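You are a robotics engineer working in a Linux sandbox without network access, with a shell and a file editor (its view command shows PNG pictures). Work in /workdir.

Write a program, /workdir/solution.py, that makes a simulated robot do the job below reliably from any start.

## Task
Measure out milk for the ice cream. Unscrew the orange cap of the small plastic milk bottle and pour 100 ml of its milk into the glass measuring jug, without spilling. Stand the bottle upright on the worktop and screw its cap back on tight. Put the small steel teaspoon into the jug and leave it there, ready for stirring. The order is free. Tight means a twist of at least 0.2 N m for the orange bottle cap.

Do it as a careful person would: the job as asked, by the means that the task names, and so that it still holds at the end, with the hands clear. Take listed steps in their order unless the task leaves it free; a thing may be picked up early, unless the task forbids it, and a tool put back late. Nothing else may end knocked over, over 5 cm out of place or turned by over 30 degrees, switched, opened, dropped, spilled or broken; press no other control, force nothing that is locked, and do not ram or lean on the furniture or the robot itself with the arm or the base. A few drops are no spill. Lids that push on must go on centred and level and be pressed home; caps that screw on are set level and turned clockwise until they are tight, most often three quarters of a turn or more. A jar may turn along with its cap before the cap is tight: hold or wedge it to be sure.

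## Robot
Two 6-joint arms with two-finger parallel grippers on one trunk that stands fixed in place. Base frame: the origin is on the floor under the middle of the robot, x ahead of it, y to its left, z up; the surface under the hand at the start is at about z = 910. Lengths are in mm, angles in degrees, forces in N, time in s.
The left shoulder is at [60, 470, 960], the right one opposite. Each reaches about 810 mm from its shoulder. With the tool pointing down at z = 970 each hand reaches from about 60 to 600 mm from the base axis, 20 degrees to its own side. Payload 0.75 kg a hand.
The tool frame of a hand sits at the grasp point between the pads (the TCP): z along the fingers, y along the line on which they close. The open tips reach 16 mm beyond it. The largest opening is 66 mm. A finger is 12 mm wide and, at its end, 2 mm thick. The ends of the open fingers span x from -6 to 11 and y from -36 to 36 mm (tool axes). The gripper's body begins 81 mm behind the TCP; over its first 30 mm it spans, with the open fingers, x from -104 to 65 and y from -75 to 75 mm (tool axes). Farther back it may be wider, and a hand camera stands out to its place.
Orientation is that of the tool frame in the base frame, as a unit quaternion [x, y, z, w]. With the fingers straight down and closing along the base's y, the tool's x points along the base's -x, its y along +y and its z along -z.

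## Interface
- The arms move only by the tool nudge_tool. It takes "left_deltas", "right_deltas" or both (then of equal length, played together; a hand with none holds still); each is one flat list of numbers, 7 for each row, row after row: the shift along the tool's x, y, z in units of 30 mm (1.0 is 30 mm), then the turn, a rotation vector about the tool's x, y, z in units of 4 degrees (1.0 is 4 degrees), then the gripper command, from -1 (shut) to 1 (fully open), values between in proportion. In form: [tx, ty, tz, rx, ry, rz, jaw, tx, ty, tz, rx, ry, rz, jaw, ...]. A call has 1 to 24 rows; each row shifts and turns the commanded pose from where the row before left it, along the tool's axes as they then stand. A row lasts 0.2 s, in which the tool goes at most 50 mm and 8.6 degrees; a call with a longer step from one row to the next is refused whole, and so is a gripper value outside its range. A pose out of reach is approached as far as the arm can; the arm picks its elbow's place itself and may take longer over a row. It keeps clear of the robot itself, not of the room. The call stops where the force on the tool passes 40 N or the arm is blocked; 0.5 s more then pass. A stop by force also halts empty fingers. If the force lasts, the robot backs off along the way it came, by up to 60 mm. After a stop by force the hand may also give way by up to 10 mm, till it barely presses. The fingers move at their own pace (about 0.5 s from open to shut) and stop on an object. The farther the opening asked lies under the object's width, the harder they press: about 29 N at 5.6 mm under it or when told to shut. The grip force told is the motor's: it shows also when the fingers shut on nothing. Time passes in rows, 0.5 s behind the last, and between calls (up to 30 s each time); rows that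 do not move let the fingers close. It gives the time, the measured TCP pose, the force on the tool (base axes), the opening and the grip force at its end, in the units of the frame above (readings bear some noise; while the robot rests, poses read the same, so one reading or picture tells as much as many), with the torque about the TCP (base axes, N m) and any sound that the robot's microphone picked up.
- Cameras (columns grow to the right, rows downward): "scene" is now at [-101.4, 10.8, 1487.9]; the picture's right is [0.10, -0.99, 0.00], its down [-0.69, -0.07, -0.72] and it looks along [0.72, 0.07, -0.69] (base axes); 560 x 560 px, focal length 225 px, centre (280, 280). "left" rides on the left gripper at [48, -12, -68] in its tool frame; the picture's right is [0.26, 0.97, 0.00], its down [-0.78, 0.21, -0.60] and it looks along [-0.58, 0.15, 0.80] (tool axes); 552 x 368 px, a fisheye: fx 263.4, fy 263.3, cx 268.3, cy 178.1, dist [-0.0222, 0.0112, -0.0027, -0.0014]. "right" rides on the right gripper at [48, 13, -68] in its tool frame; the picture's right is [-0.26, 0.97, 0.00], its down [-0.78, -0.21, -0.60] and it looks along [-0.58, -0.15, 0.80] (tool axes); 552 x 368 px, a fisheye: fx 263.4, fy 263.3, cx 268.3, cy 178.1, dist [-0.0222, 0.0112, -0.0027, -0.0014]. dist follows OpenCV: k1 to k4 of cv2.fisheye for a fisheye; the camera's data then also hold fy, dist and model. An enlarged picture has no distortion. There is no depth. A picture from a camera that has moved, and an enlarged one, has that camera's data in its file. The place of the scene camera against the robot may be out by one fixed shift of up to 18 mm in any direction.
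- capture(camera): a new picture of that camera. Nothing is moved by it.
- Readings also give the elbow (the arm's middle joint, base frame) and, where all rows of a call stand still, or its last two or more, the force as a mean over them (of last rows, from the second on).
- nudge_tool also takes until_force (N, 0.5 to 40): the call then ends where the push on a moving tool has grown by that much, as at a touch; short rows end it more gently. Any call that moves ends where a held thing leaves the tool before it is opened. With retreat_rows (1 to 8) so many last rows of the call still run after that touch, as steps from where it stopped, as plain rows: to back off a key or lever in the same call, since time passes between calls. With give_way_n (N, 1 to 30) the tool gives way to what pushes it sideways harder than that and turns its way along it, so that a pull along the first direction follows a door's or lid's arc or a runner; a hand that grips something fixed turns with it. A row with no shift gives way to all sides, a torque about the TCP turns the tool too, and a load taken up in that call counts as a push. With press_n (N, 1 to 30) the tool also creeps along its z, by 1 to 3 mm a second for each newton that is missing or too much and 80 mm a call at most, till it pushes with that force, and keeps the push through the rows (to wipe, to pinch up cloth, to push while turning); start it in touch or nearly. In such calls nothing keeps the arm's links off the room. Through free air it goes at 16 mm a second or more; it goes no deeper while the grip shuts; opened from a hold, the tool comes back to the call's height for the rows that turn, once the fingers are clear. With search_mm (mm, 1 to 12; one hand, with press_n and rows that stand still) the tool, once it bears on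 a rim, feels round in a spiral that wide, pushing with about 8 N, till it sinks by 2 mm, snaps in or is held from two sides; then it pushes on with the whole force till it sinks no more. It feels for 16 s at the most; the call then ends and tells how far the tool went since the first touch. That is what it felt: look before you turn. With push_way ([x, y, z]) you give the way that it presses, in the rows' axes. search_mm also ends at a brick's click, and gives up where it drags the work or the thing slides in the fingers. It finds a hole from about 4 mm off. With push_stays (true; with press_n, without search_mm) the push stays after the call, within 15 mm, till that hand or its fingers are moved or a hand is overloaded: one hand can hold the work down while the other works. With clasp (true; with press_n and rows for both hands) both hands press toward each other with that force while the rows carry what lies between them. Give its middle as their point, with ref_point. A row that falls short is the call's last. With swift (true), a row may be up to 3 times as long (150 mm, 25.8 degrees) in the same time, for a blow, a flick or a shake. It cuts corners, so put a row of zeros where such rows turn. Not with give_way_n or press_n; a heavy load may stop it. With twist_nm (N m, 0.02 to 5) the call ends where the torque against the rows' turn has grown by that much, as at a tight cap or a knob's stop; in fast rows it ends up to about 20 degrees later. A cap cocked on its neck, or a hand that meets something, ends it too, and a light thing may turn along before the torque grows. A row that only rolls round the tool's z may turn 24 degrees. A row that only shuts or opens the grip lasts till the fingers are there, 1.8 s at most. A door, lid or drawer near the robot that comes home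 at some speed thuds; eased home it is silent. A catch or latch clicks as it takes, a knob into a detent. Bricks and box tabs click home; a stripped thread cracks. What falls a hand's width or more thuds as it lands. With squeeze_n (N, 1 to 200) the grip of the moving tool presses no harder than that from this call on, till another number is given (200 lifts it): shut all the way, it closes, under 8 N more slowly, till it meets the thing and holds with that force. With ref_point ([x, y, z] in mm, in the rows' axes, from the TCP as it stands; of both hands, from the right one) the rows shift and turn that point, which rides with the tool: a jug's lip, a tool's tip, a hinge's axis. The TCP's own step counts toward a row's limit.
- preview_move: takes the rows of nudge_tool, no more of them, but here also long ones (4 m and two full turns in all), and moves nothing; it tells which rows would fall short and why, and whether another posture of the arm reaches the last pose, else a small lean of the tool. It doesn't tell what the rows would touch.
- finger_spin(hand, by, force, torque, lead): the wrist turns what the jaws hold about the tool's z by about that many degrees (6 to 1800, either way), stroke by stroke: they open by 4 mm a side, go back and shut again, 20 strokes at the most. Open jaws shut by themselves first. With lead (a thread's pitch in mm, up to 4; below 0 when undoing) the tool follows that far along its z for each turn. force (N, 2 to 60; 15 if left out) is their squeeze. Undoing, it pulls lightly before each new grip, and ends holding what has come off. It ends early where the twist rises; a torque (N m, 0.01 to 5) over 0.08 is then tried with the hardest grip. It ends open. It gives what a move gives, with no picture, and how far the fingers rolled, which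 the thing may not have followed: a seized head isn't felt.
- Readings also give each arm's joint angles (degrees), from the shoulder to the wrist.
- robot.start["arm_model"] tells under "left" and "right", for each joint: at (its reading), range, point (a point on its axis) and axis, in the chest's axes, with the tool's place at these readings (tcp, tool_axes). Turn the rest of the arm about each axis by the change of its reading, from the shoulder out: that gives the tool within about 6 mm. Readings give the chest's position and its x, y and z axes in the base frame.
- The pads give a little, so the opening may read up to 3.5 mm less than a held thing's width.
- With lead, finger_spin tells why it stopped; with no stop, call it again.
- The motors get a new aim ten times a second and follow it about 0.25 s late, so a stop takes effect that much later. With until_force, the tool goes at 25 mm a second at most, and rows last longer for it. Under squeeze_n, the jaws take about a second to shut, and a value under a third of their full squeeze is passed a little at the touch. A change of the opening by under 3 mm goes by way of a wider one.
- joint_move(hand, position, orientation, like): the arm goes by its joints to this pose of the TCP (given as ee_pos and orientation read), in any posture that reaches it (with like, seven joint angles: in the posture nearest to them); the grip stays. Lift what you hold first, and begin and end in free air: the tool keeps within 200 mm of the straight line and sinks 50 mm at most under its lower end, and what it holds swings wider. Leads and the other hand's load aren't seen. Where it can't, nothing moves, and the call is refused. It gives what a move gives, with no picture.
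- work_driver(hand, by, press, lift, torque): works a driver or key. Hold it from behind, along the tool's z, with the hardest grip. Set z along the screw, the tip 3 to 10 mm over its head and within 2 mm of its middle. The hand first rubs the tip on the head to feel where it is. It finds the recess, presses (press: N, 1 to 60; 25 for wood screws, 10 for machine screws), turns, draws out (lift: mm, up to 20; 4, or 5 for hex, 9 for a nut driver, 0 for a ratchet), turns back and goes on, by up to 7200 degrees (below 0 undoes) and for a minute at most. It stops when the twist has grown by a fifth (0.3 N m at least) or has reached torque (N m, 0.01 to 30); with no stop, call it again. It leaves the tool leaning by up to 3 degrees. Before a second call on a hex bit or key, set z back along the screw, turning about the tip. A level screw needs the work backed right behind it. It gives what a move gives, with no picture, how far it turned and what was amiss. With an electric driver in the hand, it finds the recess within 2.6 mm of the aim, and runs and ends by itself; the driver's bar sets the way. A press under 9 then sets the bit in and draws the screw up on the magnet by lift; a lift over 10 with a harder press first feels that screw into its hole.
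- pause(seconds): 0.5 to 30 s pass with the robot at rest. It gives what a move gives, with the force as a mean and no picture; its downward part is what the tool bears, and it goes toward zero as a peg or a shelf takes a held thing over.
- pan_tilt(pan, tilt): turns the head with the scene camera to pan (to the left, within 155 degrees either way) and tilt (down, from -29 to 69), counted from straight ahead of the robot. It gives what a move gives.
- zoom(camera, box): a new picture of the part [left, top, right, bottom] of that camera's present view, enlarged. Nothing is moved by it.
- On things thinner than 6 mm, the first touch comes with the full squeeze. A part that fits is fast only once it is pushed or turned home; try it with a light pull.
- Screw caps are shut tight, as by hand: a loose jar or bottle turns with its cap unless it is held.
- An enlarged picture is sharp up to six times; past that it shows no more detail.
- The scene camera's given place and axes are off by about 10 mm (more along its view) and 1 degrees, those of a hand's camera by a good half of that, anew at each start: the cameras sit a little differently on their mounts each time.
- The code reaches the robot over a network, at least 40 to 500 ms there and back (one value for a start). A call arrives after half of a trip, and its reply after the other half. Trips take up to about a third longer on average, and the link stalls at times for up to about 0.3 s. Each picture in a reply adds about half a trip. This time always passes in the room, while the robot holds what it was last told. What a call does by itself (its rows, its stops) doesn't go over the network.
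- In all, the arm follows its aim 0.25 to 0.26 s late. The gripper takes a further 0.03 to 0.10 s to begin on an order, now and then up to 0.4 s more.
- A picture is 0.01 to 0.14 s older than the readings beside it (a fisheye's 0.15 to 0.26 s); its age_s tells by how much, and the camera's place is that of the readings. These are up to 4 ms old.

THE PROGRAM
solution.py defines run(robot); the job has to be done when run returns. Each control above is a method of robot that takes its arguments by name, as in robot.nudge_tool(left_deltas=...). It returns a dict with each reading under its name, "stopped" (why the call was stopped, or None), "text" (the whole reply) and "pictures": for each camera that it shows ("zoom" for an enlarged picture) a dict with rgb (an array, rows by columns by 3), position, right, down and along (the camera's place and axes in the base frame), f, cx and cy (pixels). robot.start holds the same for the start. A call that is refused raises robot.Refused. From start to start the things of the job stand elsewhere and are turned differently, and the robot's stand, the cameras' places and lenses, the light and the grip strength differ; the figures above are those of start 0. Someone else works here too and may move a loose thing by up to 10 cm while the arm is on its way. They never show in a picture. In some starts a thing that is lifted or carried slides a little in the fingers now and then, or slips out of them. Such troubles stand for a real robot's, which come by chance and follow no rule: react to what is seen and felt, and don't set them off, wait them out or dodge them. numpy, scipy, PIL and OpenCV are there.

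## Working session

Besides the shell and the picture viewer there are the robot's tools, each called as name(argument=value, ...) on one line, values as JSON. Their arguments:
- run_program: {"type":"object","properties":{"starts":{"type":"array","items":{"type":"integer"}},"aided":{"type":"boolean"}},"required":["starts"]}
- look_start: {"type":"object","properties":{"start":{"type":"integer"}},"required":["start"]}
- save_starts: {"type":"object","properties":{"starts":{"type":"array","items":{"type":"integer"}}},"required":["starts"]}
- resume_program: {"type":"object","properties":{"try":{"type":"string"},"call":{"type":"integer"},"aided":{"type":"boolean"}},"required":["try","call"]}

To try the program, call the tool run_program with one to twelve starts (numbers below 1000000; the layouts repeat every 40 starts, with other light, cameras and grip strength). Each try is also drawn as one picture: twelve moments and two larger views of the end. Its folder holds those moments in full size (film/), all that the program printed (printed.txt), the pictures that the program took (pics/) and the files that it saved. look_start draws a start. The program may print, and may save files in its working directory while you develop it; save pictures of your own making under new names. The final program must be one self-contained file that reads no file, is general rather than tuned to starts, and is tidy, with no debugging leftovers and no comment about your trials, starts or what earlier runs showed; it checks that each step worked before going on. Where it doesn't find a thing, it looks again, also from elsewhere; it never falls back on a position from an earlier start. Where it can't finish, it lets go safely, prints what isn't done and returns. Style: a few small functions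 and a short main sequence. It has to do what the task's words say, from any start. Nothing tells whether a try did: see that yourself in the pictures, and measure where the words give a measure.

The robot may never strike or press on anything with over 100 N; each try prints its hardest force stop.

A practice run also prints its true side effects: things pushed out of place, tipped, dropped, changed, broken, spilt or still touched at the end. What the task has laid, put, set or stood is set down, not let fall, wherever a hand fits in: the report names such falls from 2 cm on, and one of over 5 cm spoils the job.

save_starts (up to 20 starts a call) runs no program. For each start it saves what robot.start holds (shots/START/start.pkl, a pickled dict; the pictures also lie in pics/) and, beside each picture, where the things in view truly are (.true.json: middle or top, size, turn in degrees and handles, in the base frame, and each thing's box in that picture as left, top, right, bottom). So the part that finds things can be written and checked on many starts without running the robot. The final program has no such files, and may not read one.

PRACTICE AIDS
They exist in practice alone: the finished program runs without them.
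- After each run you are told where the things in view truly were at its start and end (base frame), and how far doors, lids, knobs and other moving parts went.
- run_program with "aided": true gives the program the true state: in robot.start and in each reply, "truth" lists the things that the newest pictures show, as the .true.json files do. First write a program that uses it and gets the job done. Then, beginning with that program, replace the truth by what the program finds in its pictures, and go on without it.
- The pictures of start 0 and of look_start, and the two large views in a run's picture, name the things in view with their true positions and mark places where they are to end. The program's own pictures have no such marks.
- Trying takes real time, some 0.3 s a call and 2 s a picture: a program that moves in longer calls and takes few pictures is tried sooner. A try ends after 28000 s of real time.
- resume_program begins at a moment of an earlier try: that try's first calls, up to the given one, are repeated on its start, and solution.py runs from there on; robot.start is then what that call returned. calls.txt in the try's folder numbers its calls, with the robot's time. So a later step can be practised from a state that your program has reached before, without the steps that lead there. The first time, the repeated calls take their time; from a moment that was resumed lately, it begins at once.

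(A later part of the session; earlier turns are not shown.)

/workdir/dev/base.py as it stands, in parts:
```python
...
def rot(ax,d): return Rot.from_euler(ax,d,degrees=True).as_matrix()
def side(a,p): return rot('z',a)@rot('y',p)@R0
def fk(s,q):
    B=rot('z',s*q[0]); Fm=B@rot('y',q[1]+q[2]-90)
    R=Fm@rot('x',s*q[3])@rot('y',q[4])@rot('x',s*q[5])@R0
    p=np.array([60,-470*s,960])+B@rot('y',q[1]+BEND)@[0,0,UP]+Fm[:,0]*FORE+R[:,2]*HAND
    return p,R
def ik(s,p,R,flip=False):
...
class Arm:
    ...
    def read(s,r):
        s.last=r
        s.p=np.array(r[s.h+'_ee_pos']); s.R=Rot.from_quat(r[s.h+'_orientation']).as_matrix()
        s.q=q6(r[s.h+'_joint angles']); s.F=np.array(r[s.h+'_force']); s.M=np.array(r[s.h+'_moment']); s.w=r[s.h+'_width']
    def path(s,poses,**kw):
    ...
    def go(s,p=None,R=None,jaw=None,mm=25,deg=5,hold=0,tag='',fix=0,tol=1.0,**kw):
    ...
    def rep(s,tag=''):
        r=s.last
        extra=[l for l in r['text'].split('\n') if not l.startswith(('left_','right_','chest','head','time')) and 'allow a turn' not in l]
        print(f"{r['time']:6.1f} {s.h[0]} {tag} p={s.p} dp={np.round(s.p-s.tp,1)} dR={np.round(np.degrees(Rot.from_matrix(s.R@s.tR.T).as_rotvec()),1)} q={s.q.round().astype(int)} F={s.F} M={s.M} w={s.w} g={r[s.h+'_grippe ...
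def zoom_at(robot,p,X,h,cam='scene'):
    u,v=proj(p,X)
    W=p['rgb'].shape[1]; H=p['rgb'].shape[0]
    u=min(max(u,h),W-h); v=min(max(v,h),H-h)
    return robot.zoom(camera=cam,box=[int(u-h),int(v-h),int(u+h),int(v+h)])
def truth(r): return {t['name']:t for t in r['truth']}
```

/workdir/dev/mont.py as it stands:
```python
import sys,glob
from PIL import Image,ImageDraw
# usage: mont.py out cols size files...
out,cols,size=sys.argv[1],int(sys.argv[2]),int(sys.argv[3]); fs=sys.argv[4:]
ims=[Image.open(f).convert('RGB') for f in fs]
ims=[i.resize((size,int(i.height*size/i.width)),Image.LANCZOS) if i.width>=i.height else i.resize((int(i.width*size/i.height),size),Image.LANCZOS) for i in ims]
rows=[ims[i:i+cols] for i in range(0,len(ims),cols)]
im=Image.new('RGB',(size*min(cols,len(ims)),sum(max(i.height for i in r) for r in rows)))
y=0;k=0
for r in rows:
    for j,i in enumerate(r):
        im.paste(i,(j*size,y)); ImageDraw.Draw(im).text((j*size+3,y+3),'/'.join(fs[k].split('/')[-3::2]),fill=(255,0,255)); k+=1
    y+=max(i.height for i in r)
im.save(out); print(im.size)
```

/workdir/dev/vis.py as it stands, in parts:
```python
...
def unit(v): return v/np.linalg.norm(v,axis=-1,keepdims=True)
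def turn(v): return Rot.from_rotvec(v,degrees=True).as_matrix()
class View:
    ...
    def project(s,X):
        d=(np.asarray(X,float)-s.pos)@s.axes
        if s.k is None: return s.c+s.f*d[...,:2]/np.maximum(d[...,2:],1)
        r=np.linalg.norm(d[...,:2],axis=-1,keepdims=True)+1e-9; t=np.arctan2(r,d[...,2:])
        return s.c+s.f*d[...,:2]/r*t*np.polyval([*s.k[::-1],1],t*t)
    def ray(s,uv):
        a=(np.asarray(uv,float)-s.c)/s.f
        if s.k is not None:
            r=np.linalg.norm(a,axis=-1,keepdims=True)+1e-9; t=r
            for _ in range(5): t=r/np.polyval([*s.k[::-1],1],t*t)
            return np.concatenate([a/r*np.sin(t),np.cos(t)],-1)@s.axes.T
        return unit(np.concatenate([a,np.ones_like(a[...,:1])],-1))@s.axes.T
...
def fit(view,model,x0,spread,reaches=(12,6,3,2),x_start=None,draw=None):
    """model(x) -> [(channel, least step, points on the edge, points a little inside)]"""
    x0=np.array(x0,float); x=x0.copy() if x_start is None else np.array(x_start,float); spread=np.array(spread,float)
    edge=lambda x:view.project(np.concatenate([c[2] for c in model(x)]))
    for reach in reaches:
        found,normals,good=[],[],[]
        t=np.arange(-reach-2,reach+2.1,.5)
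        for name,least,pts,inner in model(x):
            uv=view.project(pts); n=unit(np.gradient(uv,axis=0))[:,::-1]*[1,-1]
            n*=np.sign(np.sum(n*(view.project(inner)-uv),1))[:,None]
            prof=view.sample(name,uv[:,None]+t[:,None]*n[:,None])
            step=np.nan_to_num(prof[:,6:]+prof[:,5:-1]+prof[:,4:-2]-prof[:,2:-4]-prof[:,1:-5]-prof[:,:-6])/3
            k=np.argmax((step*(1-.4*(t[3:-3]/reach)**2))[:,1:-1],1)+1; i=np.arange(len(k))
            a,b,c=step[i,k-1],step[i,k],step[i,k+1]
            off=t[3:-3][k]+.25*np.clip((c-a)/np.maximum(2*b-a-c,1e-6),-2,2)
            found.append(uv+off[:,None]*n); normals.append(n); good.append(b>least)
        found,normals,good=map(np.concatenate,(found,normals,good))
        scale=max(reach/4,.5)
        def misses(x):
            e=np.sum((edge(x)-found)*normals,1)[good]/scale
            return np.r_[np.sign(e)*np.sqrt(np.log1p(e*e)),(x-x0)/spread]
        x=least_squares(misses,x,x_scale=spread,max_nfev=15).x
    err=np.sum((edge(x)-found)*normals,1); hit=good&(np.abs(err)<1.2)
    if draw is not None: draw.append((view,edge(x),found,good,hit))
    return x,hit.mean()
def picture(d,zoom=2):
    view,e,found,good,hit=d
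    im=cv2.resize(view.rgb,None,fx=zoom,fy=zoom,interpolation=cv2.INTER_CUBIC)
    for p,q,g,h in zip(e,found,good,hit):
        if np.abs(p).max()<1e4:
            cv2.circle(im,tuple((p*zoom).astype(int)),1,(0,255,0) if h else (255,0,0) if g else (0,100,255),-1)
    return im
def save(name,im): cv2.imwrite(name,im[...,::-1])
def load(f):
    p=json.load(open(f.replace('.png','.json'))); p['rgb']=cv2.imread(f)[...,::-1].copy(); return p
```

View /tmp/a.png

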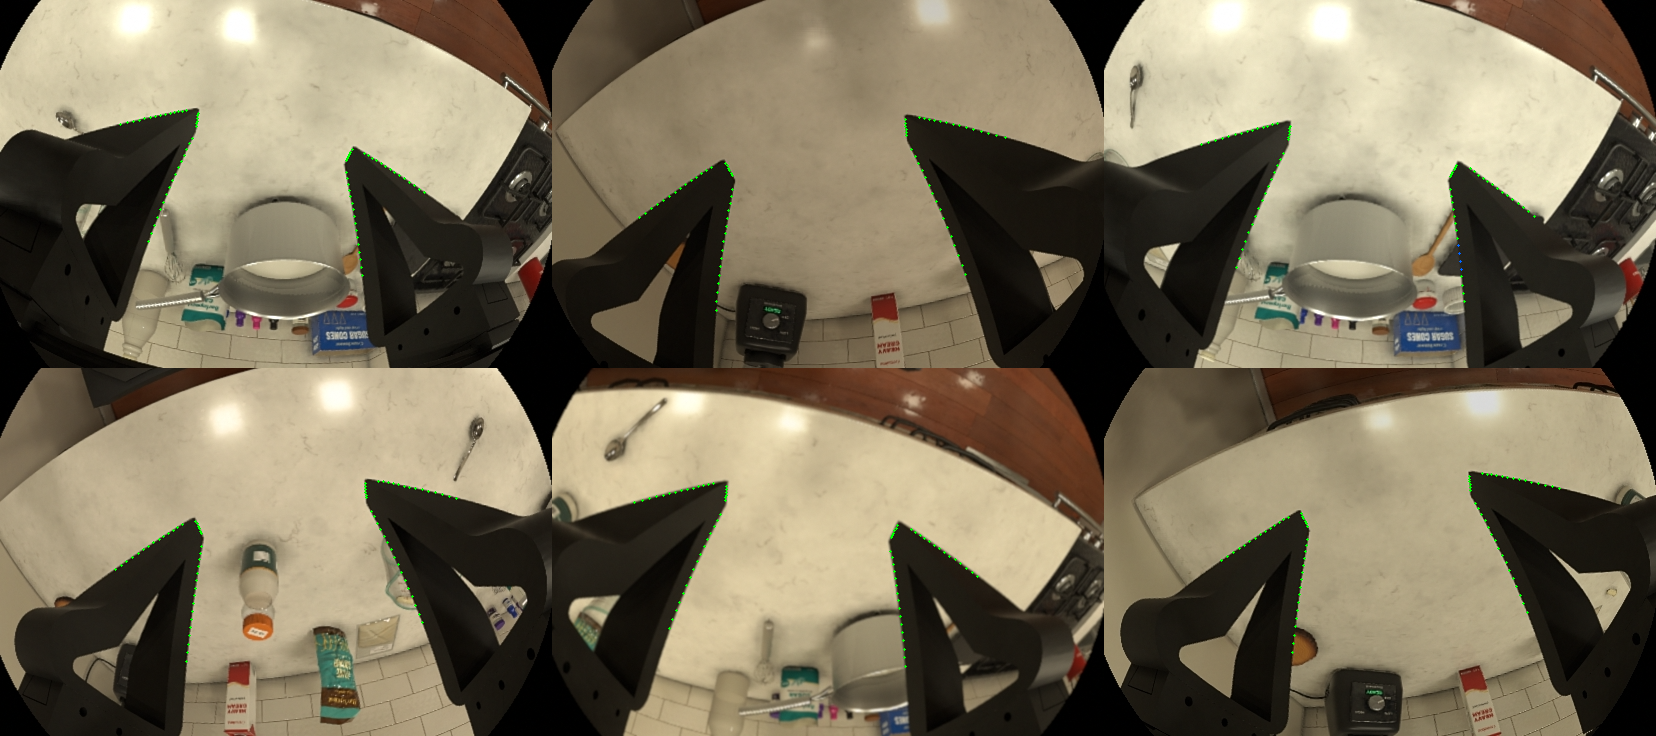

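```bash
cd /workdir; cat >> dev/vis.py <<'E'
FINGER=np.array([[[14.4,49.7,-18],[8.2,37.1,12]],[[6,33,16.3],[0,33,16.3]],[[-3.5,33.4,12],[-18.6,37.5,-30]]])
def calibrate(pic,s,width=66,draw=None):
    v=View(pic); v.pos=np.array([47.6,12.7*s,-67.7])
    v.axes=Rot.from_matrix(np.array([[-.256*s,.9667,0],[-.7755,-.2054*s,-.597],[-.5771,-.1527*s,.8023]]).T).as_matrix()
    def model(x):
        out=[]; M=turn(x[3:]).T
        for sg in (1,-1):
            for (a,b),n,ins in zip(FINGER,(14,6,16),([-2,0,0],[0,0,-2],[2,0,0])):
                P=np.linspace(a,b,n)*[1,sg,1]
                out.append(('dark',.3,P@M+x[:3],(P+ins)@M+x[:3]))
        return out
    x,sc=fit(v,model,np.zeros(6),[5]*3+[.4]*3,(40,20,10,5,3),draw=draw)
    M=turn(x[3:]).T
    return M@(v.pos-x[:3]),M@v.axes,sc
def frame(foot,tilt,eye):
    up=turn([*tilt,0])[:,2]; d=eye-foot; h=d@up; out=d-h*up; D=np.linalg.norm(out); out=out/D; sd=np.cross(up,out)
    def pt(r,z,a):
        a=np.radians(np.atleast_1d(a))[:,None]
        return foot+np.reshape(z,(-1,1))*up+np.reshape(r,(-1,1))*(np.cos(a)*out+np.sin(a)*sd)
    return pt,h,D
def graze(r,D): return np.degrees(np.arccos(min(r/D,1)))
def cap_edges(pt,h,D,r=20.5,lo=166,hi=184):
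    g=graze(r,D); out=[]
    for sg in (1,-1):
        z=np.linspace(lo+3,hi-3,5); out.append(('orange',.2,pt(r,z,sg*g),pt(r-2,z,sg*g)))
    a=np.linspace(-g+12,g-12,14); out.append(('orange',.2,pt(r,lo,a),pt(r,lo+2,a)))
    if h>hi: a=np.linspace(g+12,348-g,20); out.append(('orange',.2,pt(r-.5,hi,a),pt(r-3,hi,a)))
    else: out.append(('orange',.2,pt(r-.3,hi-.3,a),pt(r,hi-3,a)))
    return out
def label_edges(pt,h,D,r=31.3,lo=19,hi=78):
    g=graze(r,D); out=[]
    for sg in (1,-1):
        z=np.linspace(lo+4,hi-4,14); out.append(('label',.2,pt(r,z,sg*g),pt(r-2,z,sg*g)))
    a=np.linspace(-g+15,g-15,16)
    return out+[('label',.25,pt(r,lo,a),pt(r,lo+2,a)),('green',.3,pt(r,hi,a),pt(r,hi-2,a))]
E
cat > dev/bot.py <<'E'
exec(open('/workdir/dev/base.py').read()); exec(open('/workdir/dev/vis.py').read())
D=[]
d='/workdir/runs/007_start0/pics/'
pos,axes,sc=calibrate(load(d+'000_right.png'),1); print(pos,sc)
nomA=Rot.from_matrix(np.array([[-.256,.9667,0],[-.7755,-.2054,-.597],[-.5771,-.1527,.8023]]).T).as_matrix()
for f,B,st in [(d+'008_right.png',[647,-234,910],[0,-3,10]),(d+'014_right.png',[647,-234,910],[0,-5,10]),(d+'015_zoom.png',[647,-234,910],[0,-5,10]),(d+'022_right.png',[647,-234,910],[0,-5,10]),('/workdir/runs/004_start3/pics/001_zoom.png',[426,-93,910],[0,0,0])]:
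    v=View(load(f))
    if 'start0' in f:
        R=v.axes@nomA.T; p=v.pos-R@[47.6,12.7,-67.7]; v.pos=p+R@pos; v.axes=R@axes
    def model(x):
        F=frame(x[:3],x[3:5],v.pos)
        return cap_edges(*F,lo=166+x[8])+label_edges(*F,r=31.3+x[5],lo=19+x[6],hi=78+x[7])
    x0=np.r_[B,0,0,0,0,0,0]
    best=max(((*fit(v,model,x0,[15,15,15,4,4,.1,5,5,1],(40,25,15,8,4,2),x0+np.r_[s,0,0,0,0,0,0],dr),dr) for s in [st,[0,0,0],[0,10,10],[0,-12,20]] for dr in [[]]),key=lambda a:a[1])
    print(f[-14:],best[0]-x0,best[1]); D.append(best[2][0])
    save(f'/tmp/b{len(D)}.png',picture(D[-1],2))
E
time python3 dev/bot.py; python3 dev/mont.py /tmp/a.png 3 600 /tmp/b[1-5].png
```

```text
[ 46.25  14.38 -62.4 ] 1.0
/008_right.png [ 26.28 -27.68  14.47   0.96  -0.8   -0.03  -4.24   0.     0.45] 0.826530612244898
/014_right.png [ -7.42 -11.12   7.47   4.07   5.22   0.04   3.47  -0.45  -1.16] 0.6224489795918368
s/015_zoom.png [ -5.36 -10.79   7.49   3.85   4.39   0.04   3.57   0.29  -1.08] 0.6020408163265306
/022_right.png [-7.23 -3.84  3.65  5.3   4.45  0.03  5.92 -1.21 -2.  ] 0.5204081632653061
s/001_zoom.png [-3.39 -1.32  4.07 -3.93  1.29  0.01  1.21  0.   -0.03] 0.11538461538461539
(1800, 1200)
real	0m32.578s
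user	0m23.807s
sys	0m0.375s
```

View /tmp/a.png

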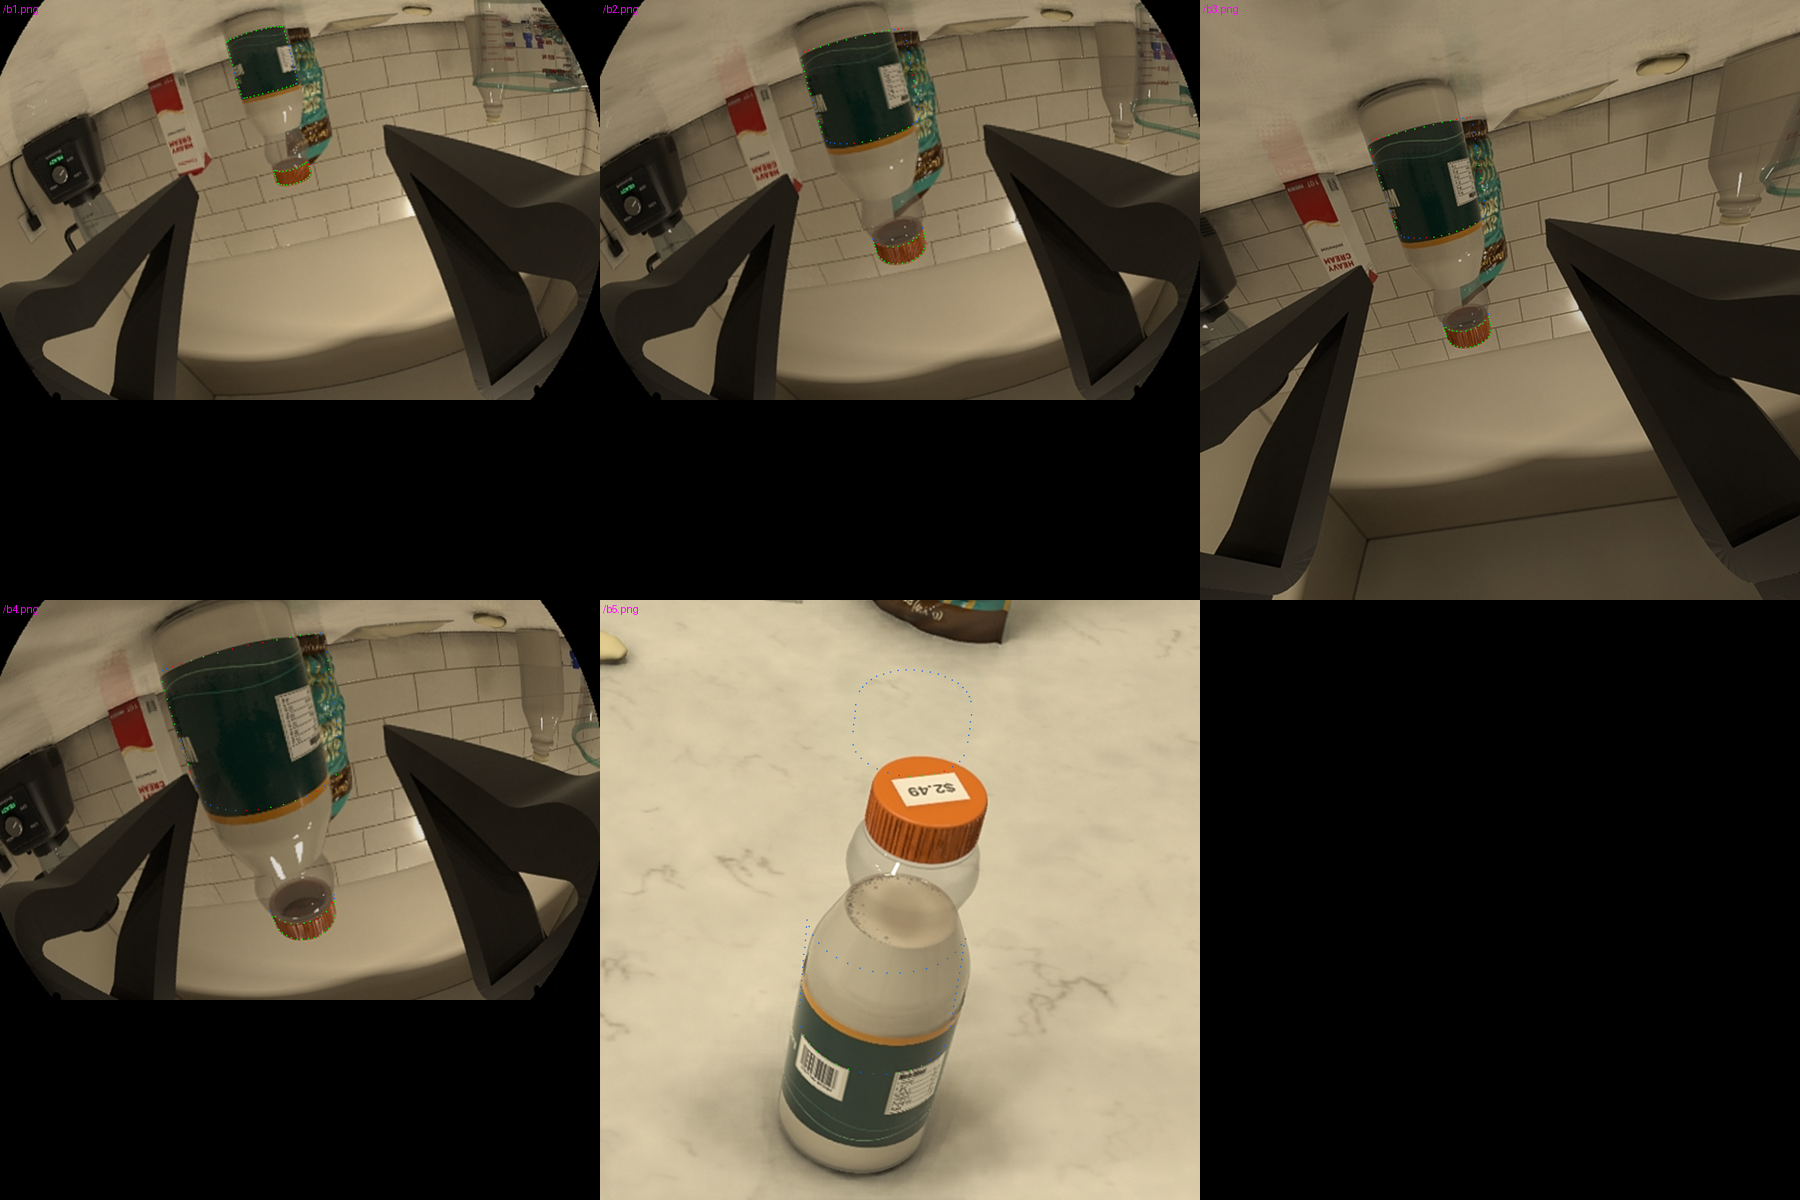

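```bash
cd /workdir; python3 - <<'E'
s=open('dev/vis.py').read()
a=s.index("        scale=max(reach/4,.5)"); b=s.index("    err=np.sum((edge(x)-found)")
s=s[:a]+'''        miss=lambda x:np.sum((edge(x)-found)*normals,1)[good]
        e0=miss(x); J=np.array([miss(x+d)-e0 for d in np.diag(spread*.01)]).T*100; u=np.zeros(len(x)); scale=max(reach/4,.5)
        for _ in range(8):
            w=1/(scale**2+(e0+J@u)**2)
            u=-np.linalg.solve(J.T*w@J+np.eye(len(x)),J.T*w@e0+(x-x0)/spread)
        x=x+u*spread
'''+s[b:]
s+='''
def cap_blobs(v):
    n,lab,st,_=cv2.connectedComponentsWithStats(cv2.morphologyEx(((v.ch['orange']>.75)&(v.ch['green']<-.38)&(v.ch['orange']+v.ch['green']>.15)).astype(np.uint8),cv2.MORPH_CLOSE,np.ones((3,3))))
    for i in np.argsort(-st[1:,4])[:8]+1:
        if st[i,4]<25: break
        rays=v.ray(np.argwhere(lab==i)[:,::-1]+.5); mid=unit(rays.mean(0)); sd=unit(np.cross(mid,[0,0,1])); up=np.cross(sd,mid)
        a,b=rays@sd,rays@up
        yield v.pos+unit(mid+sd*(a.max()+a.min())/2+up*(b.max()+b.min())/2)*41/(np.ptp(a)+.5/v.f)
'''
open('dev/vis.py','w').write(s)
E
cat > dev/t2.py <<'E'
def run(robot):
    s=robot.start
    T=truth(s)
    sc=s['pictures']['scene']
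    R=Arm(robot,'right'); L=Arm(robot,'left')
    B=np.array(T['small milk bottle']['centre']); B[2]=1060
    M=side(-10,25)
    R.go(B-M[:,2]*230+[0,0,80],side(0,50),tag='a')
    for d,M in ((260,side(-25,35)),(230,side(-25,25))):
        R.go(B-M[:,2]*d-[0,0,70],M,tag='b')
        p=robot.capture(camera='right')['pictures']['right']
        zoom_at(robot,p,B-[0,0,55],120,'right')
        zoom_at(robot,p,B-[0,0,5],70,'right')
    zoom_at(robot,sc,B-[0,0,80],45)
E
cat dev/base.py dev/t2.py > solution.py
```

```text
(no output)
```

run_program(starts=[0], aided=true)

```text
start 0: the program ran to its end; ended at 8 s after 10 calls; force stops 0; side effects: none; picture: runs/008_start0/film.png
truly, at the start (base frame, mm): small milk bottle middle [647.0, -234.0, 1000.0], turned -5.0 degrees; glass measuring jug middle [625.0, 109.0, 968.0], turned -84.0 degrees; quartz worktop top [630.0, -40.0, 910.0], turned -90.0 degrees; teaspoon middle [464.0, 175.0, 917.0], turned -118.0 degrees; steel pot middle [661.0, 466.0, 1000.0], turned -64.0 degrees; orange bottle cap middle [647.0, -234.0, 1085.0], turned -5.0 degrees; top left drawer unit drawer middle [472.0, 622.0, 779.0], slid to 0.0 (shut 0.0, open 475.0)
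truly, at the end (base frame, mm): small milk bottle middle [647.0, -234.0, 1000.0], turned -5.0 degrees; glass measuring jug middle [625.0, 109.0, 968.0], turned -84.0 degrees; quartz worktop top [630.0, -40.0, 910.0], turned -90.0 degrees; teaspoon middle [464.0, 175.0, 917.0], turned -118.0 degrees; orange bottle cap middle [647.0, -234.0, 1085.0], turned -5.0 degrees; steel pot middle [661.0, 466.0, 1000.0], turned -64.0 degrees; latex finger cot middle [766.0, 1.0, 916.0], turned -28.0 degrees; sealed sugar pouch middle [843.0, -203.0, 1033.0], turned -132.0 degrees; top left drawer unit drawer middle [472.0, 622.0, 779.0], slid to 0.0 (shut 0.0, open 475.0)
truly, parts that move: top left drawer unit drawer slides from 0 (shut) to 475 (open) mm: 0 at the start, 0 to 0 on the way, 0 at the end
   3.3 r a p=[ 440.1 -194.9 1236.7] dp=[-1.6  2.9 -0.5] dR=[-0.4  0.1  0.4] q=[ 48  10  51 -28  90  40] F=[-10.4 -12.9 -14.8] M=[ 0.12 -0.04  0.18] w=65.8 g=0.0  
   5.2 r b p=[ 454.9 -144.1 1136.2] dp=[ 0.9 -0.1 -2.9] dR=[-0.4 -0.1  0.7] q=[ 58  22  62 -55  88  80] F=[ -9.6 -17.9  -8.9] M=[0.24 0.04 0.31] w=65.8 g=0.0  
   7.0 r b p=[ 459.7 -144.5 1091.5] dp=[1.6 1.4 4.3] dR=[ 1.1 -0.3 -0.3] q=[ 60  22  75 -66  82  96] F=[0.1 1.2 5.6] M=[-0.09  0.13 -0.29] w=65.8 g=0.1
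```

```bash
cd /workdir; d=$(ls -d runs/*|tail -1); ls $d/pics/*.png; python3 dev/mont.py /tmp/a.png 2 840 $(ls $d/pics/*zoom.png | sed -n '3,4p')
```

```text
runs/008_start0/pics/000_left.png
runs/008_start0/pics/000_right.png
runs/008_start0/pics/000_scene.png
runs/008_start0/pics/004_right.png
runs/008_start0/pics/005_zoom.png
runs/008_start0/pics/006_zoom.png
runs/008_start0/pics/008_right.png
runs/008_start0/pics/009_zoom.png
runs/008_start0/pics/010_zoom.png
runs/008_start0/pics/011_zoom.png
(1680, 840)
```

View /tmp/a.png

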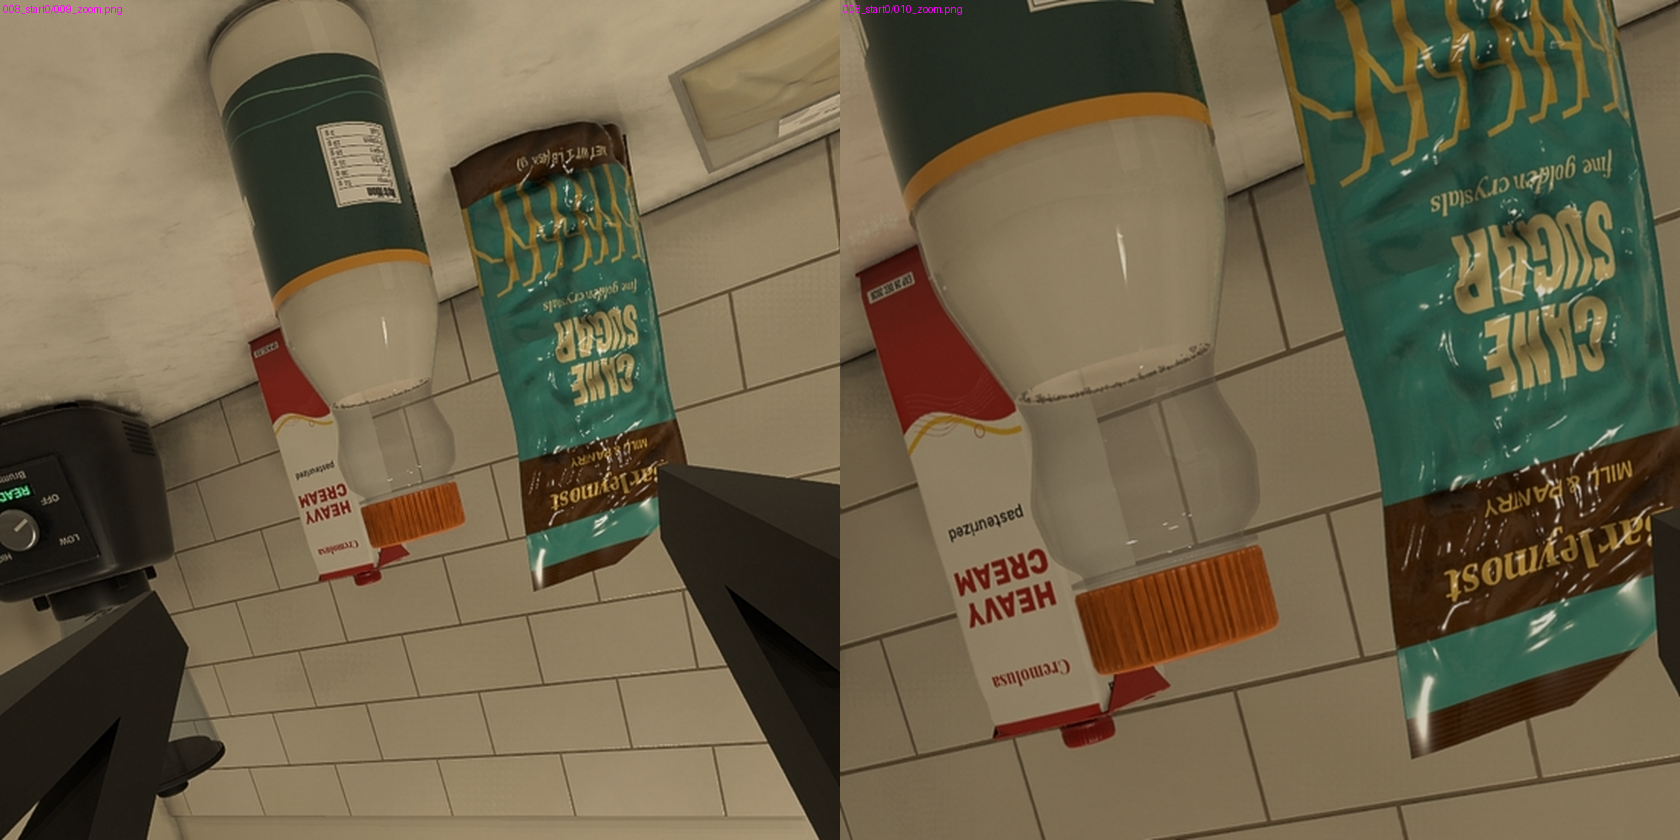

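```bash
cd /workdir; cat > dev/bot.py <<'E'
exec(open('/workdir/dev/base.py').read()); exec(open('/workdir/dev/vis.py').read())
D=[]
import glob
for f in sorted(glob.glob('/workdir/runs/008_start0/pics/*zoom.png'))+['/workdir/runs/004_start3/pics/001_zoom.png']+['/workdir/runs/007_start0/pics/'+n+'.png' for n in ('008_right','014_right','015_zoom','022_right')]:
    v=View(load(f))
    def model(x):
        F=frame(x[:3]-turn([*x[3:5],0])[:,2]*175,x[3:5],v.pos)
        return cap_edges(*F,lo=166+x[8],r=20.5+x[9])+label_edges(*F,r=31.3+x[5],lo=19+x[6],hi=81+x[7])
    out=[]
    for c in list(cap_blobs(v))[:2]:
        for t in [(0,0),(5,0),(-5,0),(0,5),(0,-5)]:
            dr=[]; x0=np.r_[c,0,0,0,0,0,0,0]
            out.append((*fit(v,model,x0,[15,15,15,4,4,.05,4,4,1,.3],(25,15,8,4,2,2),x0+np.r_[0,0,0,t,0,0,0,0,0],dr),dr,x0))
    best=max(out,key=lambda a:a[1])
    print(f[-25:],best[3][:3],best[0],best[1]); D.append(best[2][0])
    if '009_zoom' in f or '010_zoom' in f:
        x=best[0]; pt,h,Dd=frame(x[:3]-turn([*x[3:5],0])[:,2]*175,x[3:5],v.pos); print(h,Dd)
        rr,zz=np.meshgrid(np.arange(-40,40,.2),np.arange(190,-10,-.2))
        uv=v.project(pt(np.abs(rr.ravel()),zz.ravel(),np.sign(rr.ravel())*np.degrees(np.arccos(np.abs(rr.ravel())/Dd)))).reshape(*rr.shape,2).astype(np.float32)-.5
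        im=cv2.remap(v.rgb,uv[...,0],uv[...,1],cv2.INTER_CUBIC); im=np.clip(im*1.5,0,255).astype(np.uint8)
        for z in range(0,190,10):
            y=int((190-z)*5); im[y,::4]=(0,0,255); cv2.putText(im,str(z),(0,y),0,.4,(255,255,0))
        for r in range(-30,31,10): im[::4,int((r+40)*5)]=(0,0,255)
        save('/tmp/r'+f[-12:-9]+'.png',im)
E
time python3 dev/bot.py; python3 -c "
import cv2,numpy as np
cv2.imwrite('/tmp/a.png',np.hstack([cv2.imread('/tmp/r009.png'),cv2.imread('/tmp/r010.png')]))"
```

```text
_start0/pics/005_zoom.png [ 641.4  -253.46 1072.52] [ 641.   -253.33 1074.04   -0.37    1.71    0.01    0.      0.55    1.09   -0.19] 0.6826923076923077
_start0/pics/006_zoom.png [ 639.72 -252.6  1073.36] [ 641.36 -253.65 1073.7    -0.24    0.84    0.     -0.      0.      1.14    0.  ] 0.4423076923076923
_start0/pics/009_zoom.png [ 643.07 -257.4  1079.45] [ 640.89 -256.06 1077.37    0.05    1.49    0.01    2.52    1.93    1.16   -0.27] 0.7448979591836735
167.39677649006043 295.4646072790165
_start0/pics/010_zoom.png [ 895.17 -289.3  1147.92] [ 950.08 -299.43 1149.15    0.12    2.12   -0.      4.54    3.91    2.29    0.04] 0.5
81.09140984870108 591.1436868349828
_start0/pics/011_zoom.png [ 655.46 -253.65 1044.74] [ 639.71 -247.95 1054.45    2.08    1.39    0.     -6.53    0.     -0.     -0.18] 0.4519230769230769
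_start3/pics/001_zoom.png [ 405.58  -90.23 1065.19] [ 406.84  -90.46 1064.11    0.6     0.96    0.      1.42    0.      1.26   -0.07] 0.5384615384615384
start0/pics/008_right.png [ 629.54 -258.64 1091.63] [ 664.34 -265.78 1100.09    0.54   -1.38   -0.01   -3.96   -2.63    0.53    0.  ] 0.826530612244898
start0/pics/014_right.png [ 661.45 -262.01 1113.64] [ 655.72 -259.82 1098.18    0.85   -1.81   -0.     -1.85   -0.51    0.13    0.12] 0.7857142857142857
_start0/pics/015_zoom.png [ 661.66 -261.24 1114.72] [ 654.83 -258.65 1098.03    0.71   -2.31   -0.     -1.41   -0.04    0.21    0.11] 0.7346938775510204
start0/pics/022_right.png [1162.01 -411.42 1822.  ] [1154.01 -414.56 1833.81    0.92   -0.92    0.      0.      0.     -0.     -0.12] 0.21428571428571427
real	0m18.115s
user	0m15.345s
sys	0m0.409s
```

View /tmp/a.png

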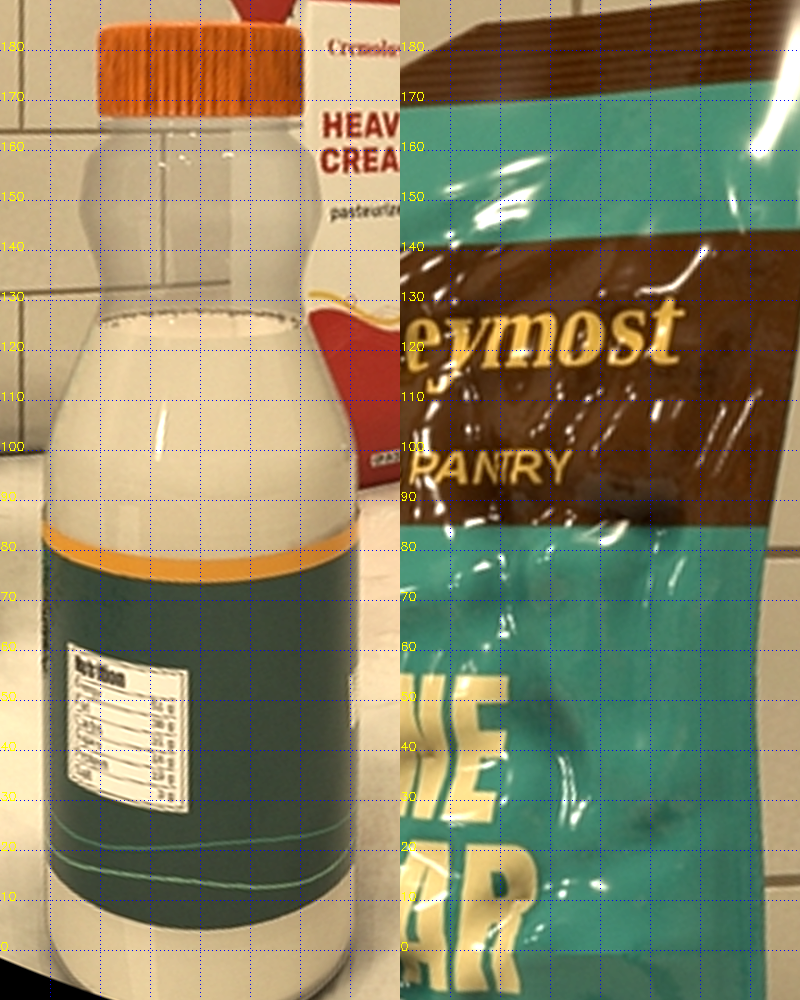

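```bash
cd /workdir; sed -i 's/def label_edges(pt,h,D,r=31.3,lo=19,hi=78)/def label_edges(pt,h,D,r=31.2,lo=19.5,hi=81.7)/; s/def cap_edges(pt,h,D,r=20.5,/def cap_edges(pt,h,D,r=20.4,/' dev/vis.py
cat > dev/t2.py <<'E'
def run(robot):
    s=robot.start
    T=truth(s)
    B=np.array(T['small milk bottle']['centre']); B[2]=1010
    rng=np.random.default_rng(1); log=[]
    for h in ('right','left'):
        A=Arm(robot,h); home=A.q.copy(); poses=[]
        while len(poses)<13:
            M=side(A.s*rng.uniform(-30,70),rng.uniform(15,85))@rot('z',rng.uniform(-100,100)*(rng.random()<.6))
            p=B-M@[-30,0,rng.uniform(150,200)]
            q=ik(A.s,p,M)
            if np.linalg.norm(fk(A.s,q)[0]-p)>1 or q[2]<25 or q[2]>150 or not 22<q[4]<118 or abs(q[3])>150 or abs(q[5])>160: continue
            if min((p+M@v)[2] for v in ([-110,0,-110],[65,0,-80],[0,75,-80],[0,-75,-80]))<975: continue
            if p[0]<200: continue
            poses.append(q)
        cur=home
        while poses:
            poses.sort(key=lambda q:-np.abs(q-cur).max()); q=poses.pop()
            n=int(np.abs(q-cur).sum()/5)+4
            P=[fk(A.s,cur+(q-cur)*t) for t in np.arange(1,n+1)/n]
            P=[(p+[0,0,50*np.sin(np.pi*(i+1)/n)]*np.array(1.0)*(np.linalg.norm(p-R[:,2]*200-[60,-470*A.s,910])<590),R) for i,(p,R) in enumerate(P)]
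            A.path(P+[P[-1]]*2); A.tp,A.tR=P[-1]; A.rep(); cur=q
            r=robot.capture(camera=h); log.append((h,A.p,A.R,A.q,r['pictures'][h]))
        n=int(np.abs(home-cur).sum()/5)+4
        A.path([fk(A.s,cur+(home-cur)*t) for t in np.arange(1,n+1)/n])
    pickle.dump((log,s['pictures'],T),open('log.pkl','wb'))
E
cat dev/base.py dev/t2.py > solution.py
```

```text
(no output)
```

run_program(starts=[3], aided=true)

```text
start 3: the program ran to its end; ended at 241 s after 79 calls; force stops 0; side effects: none; picture: runs/009_start3/film.png
truly, at the start (base frame, mm): small milk bottle middle [426.0, -93.0, 1000.0], turned 88.0 degrees; glass measuring jug middle [595.0, 115.0, 968.0], turned 47.0 degrees; quartz worktop top [630.0, 10.0, 910.0], turned -90.0 degrees; teaspoon middle [371.0, 29.0, 917.0], turned 24.0 degrees; steel pot middle [661.0, 516.0, 1000.0], turned -64.0 degrees; orange bottle cap middle [426.0, -93.0, 1085.0], turned 88.0 degrees; black pot trivet middle [620.0, 600.0, 919.0], turned -90.0 degrees
truly, at the end (base frame, mm): small milk bottle middle [426.0, -93.0, 1000.0], turned 88.0 degrees; glass measuring jug middle [595.0, 115.0, 968.0], turned 47.0 degrees; quartz worktop top [630.0, 10.0, 910.0], turned -90.0 degrees; teaspoon middle [371.0, 29.0, 917.0], turned 24.0 degrees; steel pot middle [661.0, 516.0, 1000.0], turned -64.0 degrees; orange bottle cap middle [426.0, -93.0, 1085.0], turned 88.0 degrees; black pot trivet middle [620.0, 600.0, 919.0], turned -90.0 degrees
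truly, parts that move: top right drawer unit drawer slides from 0 (shut) to 475 (open) mm: 0 at the start, 0 to 0 on the way, 0 at the end
2.9] dR=[-0.9 -0.3  0.3] q=[ 70  -6  90 -31  72 102] F=[ -4.6 -10.4  -5.1] M=[-0.33 -0.01 -0.22] w=66.0 g=0.0  
  82.3 r  p=[ 314.9  -32.7 1137.9] dp=[-0.2  0.2 -3.3] dR=[-0.9 -0.2  0.2] q=[ 75  32  38 -44 105 154] F=[ -5.5 -23.4 -11.8] M=[0.25 0.02 0.3 ] w=66.0 g=0.2  
 115.5 r  p=[ 351.6 -228.1 1023.8] dp=[ 1.6 -0.1 -4.5] dR=[-0.7  0.6  0.6] q=[  20  -16  142  104   41 -118] F=[11.2  3.7 -2.6] M=[ 0.09 -0.02  0.29] w=66.0 g=0.1  
 144.3 l  p=[ 359.8  -10.3 1119.6] dp=[-0.6  2.8 -4.9] dR=[1.3 0.2 0.2] q=[60 25 48 -5 77  9] F=[-11.4  21.3 -11.4] M=[ 0.32  0.32 -0.05] w=66.1 g=0.0  
 147.5 l  p=[ 344.3  -11.3 1118.8] dp=[  2.4  -5.2 -21.2] dR=[ 2.5  0.7 -0.3] q=[ 63  23  52 -10  76  16] F=[ 13.8 -24.2  12.7] M=[0.37 0.29 0.  ] w=66.1 g=0.1  
 152.8 l  p=[ 338.    -6.8 1077.1] dp=[  1.6  -2.9 -20.6] dR=[2.7 0.5 0.1] q=[ 65  13  79 -19  50  27] F=[  9.3 -20.2   6.9] M=[0.32 0.27 0.14] w=66.1 g=0.1  
 157.0 l  p=[ 300.6   -8.8 1105.5] dp=[  1.4  -5.9 -18.5] dR=[ 2.4  0.1 -0.1] q=[ 73  12  76 -30  60  44] F=[  7.3 -21.4   8.2] M=[0.35 0.22 0.21] w=66.1 g=0.1  
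 164.0 l  p=[ 302.1   24.9 1081.3] dp=[  0.6  -2.6 -15.7] dR=[2.1 0.4 0.4] q=[ 73   3 100 -52  41  13] F=[  4.6 -16.5   3.6] M=[0.28 0.13 0.34] w=66.1 g=0.1  
 168.6 l  p=[ 332.6   21.4 1100.5] dp=[-1.7 -0.4  1.6] dR=[ 0.4 -0.6 -0.2] q=[ 64   4  91 -23  39   1] F=[ 0.  -2.1  7.5] M=[0.45 0.07 0.12] w=66.1 g=0.1  
 172.7 l  p=[ 351.6   25.3 1082.1] dp=[-0.9 -1.3 -5.3] dR=[ 1.1  0.2 -0.2] q=[ 60   4  97 -21  28 -29] F=[ 3.1 -8.8  4.7] M=[0.43 0.13 0.12] w=66.1 g=0.0  
 178.1 l  p=[ 370.4   30.7 1097.2] dp=[-1.9  0.3  2.3] dR=[ 0.5 -0.6 -0.3] q=[ 51   7  86  17  42 -24] F=[ 1.4 -2.4  7.6] M=[ 0.42  0.16 -0.1 ] w=66.1 g=0.0  
 192.7 l  p=[ 250.1  -41.  1055.8] dp=[-0.4  0.6 -0.4] dR=[ 0.4 -0.3 -0.4] q=[ 89  25  79 -71  72  72] F=[ 1.9 -2.5  4.2] M=[-0.09  0.24 -0.36] w=66.1 g=0.0  
 200.7 l  p=[ 296.5   -3.7 1043.4] dp=[ -0.5  -2.  -17. ] dR=[2.3 0.1 0. ] q=[ 75   8 104 -69  34 104] F=[  3.2 -17.6  -0.3] M=[0.11 0.04 0.26] w=66.1 g=0.0  
 204.2 l  p=[ 283.6   22.6 1061.8] dp=[ -2.2  -1.7 -14.2] dR=[ 2.3  0.3 -0.2] q=[ 74   0 109 -63  30  96] F=[  3.4 -17.3   1.3] M=[0.19 0.06 0.43] w=66.1 g=0.0  
 211.6 l  p=[ 270.3  -32.6 1021.9] dp=[ 0.   2.5 -5. ] dR=[ 0.7 -0.1  0. ] q=[ 86  23  94 -85  61 112] F=[ 1.4 13.7  1.8] M=[-0.03  0.32 -0.31] w=66.1 g=0.0  
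 220.1 l  p=[ 265.7  -98.4 1053.5] dp=[ 0.4  1.5 -6.3] dR=[ 1.4 -0.7 -0.4] q=[ 88  43  49 -68  81 146] F=[ 0.2 28.5 -4.4] M=[-0.15 -0.13 -0.4 ] w=66.1 g=0.1
```

```bash
cd /workdir; d=$(ls -d runs/*|tail -1); ls $d; cat >> dev/vis.py <<'E'
def bottle_model(v):
    def model(x):
        F=frame(x[:3]-turn([*x[3:5],0])[:,2]*175,x[3:5],v.pos)
        return cap_edges(*F)+label_edges(*F)
    return model
def find_bottle(v,near=None,within=150,draw=None):
    out=[(None,0,[None])]
    for c in cap_blobs(v):
        if near is not None and np.linalg.norm(c-near)>within: continue
        for t in [(0,0),(5,0),(-5,0),(0,5),(0,-5)]:
            dr=[]; x0=np.r_[c,0,0]
            out.append((*fit(v,bottle_model(v),x0,[20,20,20,5,5],(20,12,6,3,2),x0+np.r_[0,0,0,t],dr),dr))
            if out[-1][1]>.8: break
    x,sc,dr=max(out,key=lambda a:a[1])
    if draw is not None and x is not None: draw+=dr
    return x,sc
E
cat > dev/cal.py <<'E'
exec(open('/workdir/dev/base.py').read()); exec(open('/workdir/dev/vis.py').read())
import sys
log,pics,T=pickle.load(open(sys.argv[1]+'/log.pkl','rb'))
C=np.array(T['orange bottle cap']['centre']); D=[]; obs={'left':[],'right':[]}
M={h:calibrate(pics[h],s) for h,s in (('left',-1),('right',1))}
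for h,p,R,q,pic in log:
    v=View(pic); v.pos=p+R@M[h][0]; v.axes=R@M[h][1]
    x,sc=find_bottle(v,C,draw=D)
    if x is None: print(h,'none'); continue
    print(h,q.round(),x-np.r_[C,0,0],round(sc,2))
    if sc>.6: obs[h].append((p,R,q,R.T@(x[:3]-p),R.T@turn([*x[3:5],0])[:,2]))
pickle.dump((obs,C),open(sys.argv[1]+'/obs.pkl','wb'))
for i,d in enumerate(D): save(f'/tmp/c{i:02d}.png',picture(d,1))
E
rm -f /tmp/c??.png; python3 dev/cal.py $d; python3 dev/mont.py /tmp/a.png 5 360 /tmp/c??.png
```

```text
calls.txt
film
film.png
log.pkl
pics
printed.txt
solution.py
right [ 45. -15.  96.  -2.  63. -42.] [ 6.54  5.98 -5.09 -3.31 -1.38] 0.69
right [ 47. -14. 101.  -2.  56.   1.] [ 3.99  5.26 -2.43 -2.77 -1.79] 0.69
right [ 48. -33. 130.  -5.  29.   5.] [ 3.95 12.45 -2.76 -3.84 -0.92] 0.7
right [49.  6. 68. -4. 87. 10.] [ 8.91  3.17 -4.76 -3.59 -1.94] 0.48
right [ 55.  16.  55. -12.  97.  21.] [ 8.9   2.57 -2.09 -5.29 -1.92] 0.44
right [ 52.  16.  45.  -5. 105.  34.] [10.66  0.59 -4.9  -5.54 -1.03] 0.46
right [ 89.   9.  96. -60.  85. 101.] [ 1.8  13.77 13.85 -1.04 -3.04] 0.68
right [ 93.  15. 105. -74.  87. 120.] [-0.42 17.95 13.6  -1.09 -2.53] 0.82
right [ 83. -14. 132. -79.  56. 107.] [-3.88 18.15 10.3  -1.21 -2.97] 0.76
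right [ 82. -10. 125. -76.  60.  87.] [-2.35 17.22 10.   -1.31 -2.55] 0.79
right [ 70.  -6.  90. -31.  72. 102.] [ 54.08   2.57 -20.82  -0.94   9.83] 0.41
right [ 75.  32.  38. -44. 105. 154.] [ 7.16 -1.49  5.7   0.1  -2.21] 0.46
right [  20.  -16.  142.  104.   41. -118.] [-12.23  15.23 -10.74  -2.58  -1.36] 0.78
left [60. 25. 48. -5. 77.  9.] [ 4.   -8.94  2.05 -0.46  1.74] 0.55
left [ 63.  23.  52. -10.  76.  16.] [ 4.24 -8.11  1.4  -0.82  2.42] 0.52
left [ 65.  13.  79. -19.  50.  27.] [ 6.93 -7.42  2.44  0.05  3.42] 0.65Traceback (most recent call last):
  File "/workdir/dev/cal.py", line 8, in <module>
    x,sc=find_bottle(v,C,draw=D)
         ~~~~~~~~~~~^^^^^^^^^^^^
  File "<string>", line 120, in find_bottle
  File "<string>", line 53, in fit
ValueError: operands could not be broadcast together with shapes (104,2) (98,2) 
Traceback (most recent call last):
  File "/workdir/dev/mont.py", line 5, in <module>
    ims=[Image.open(f).convert('RGB') for f in fs]
         ~~~~~~~~~~^^^
FileNotFoundError: [Errno 2] No such file or directory: '/tmp/c??.png'
```

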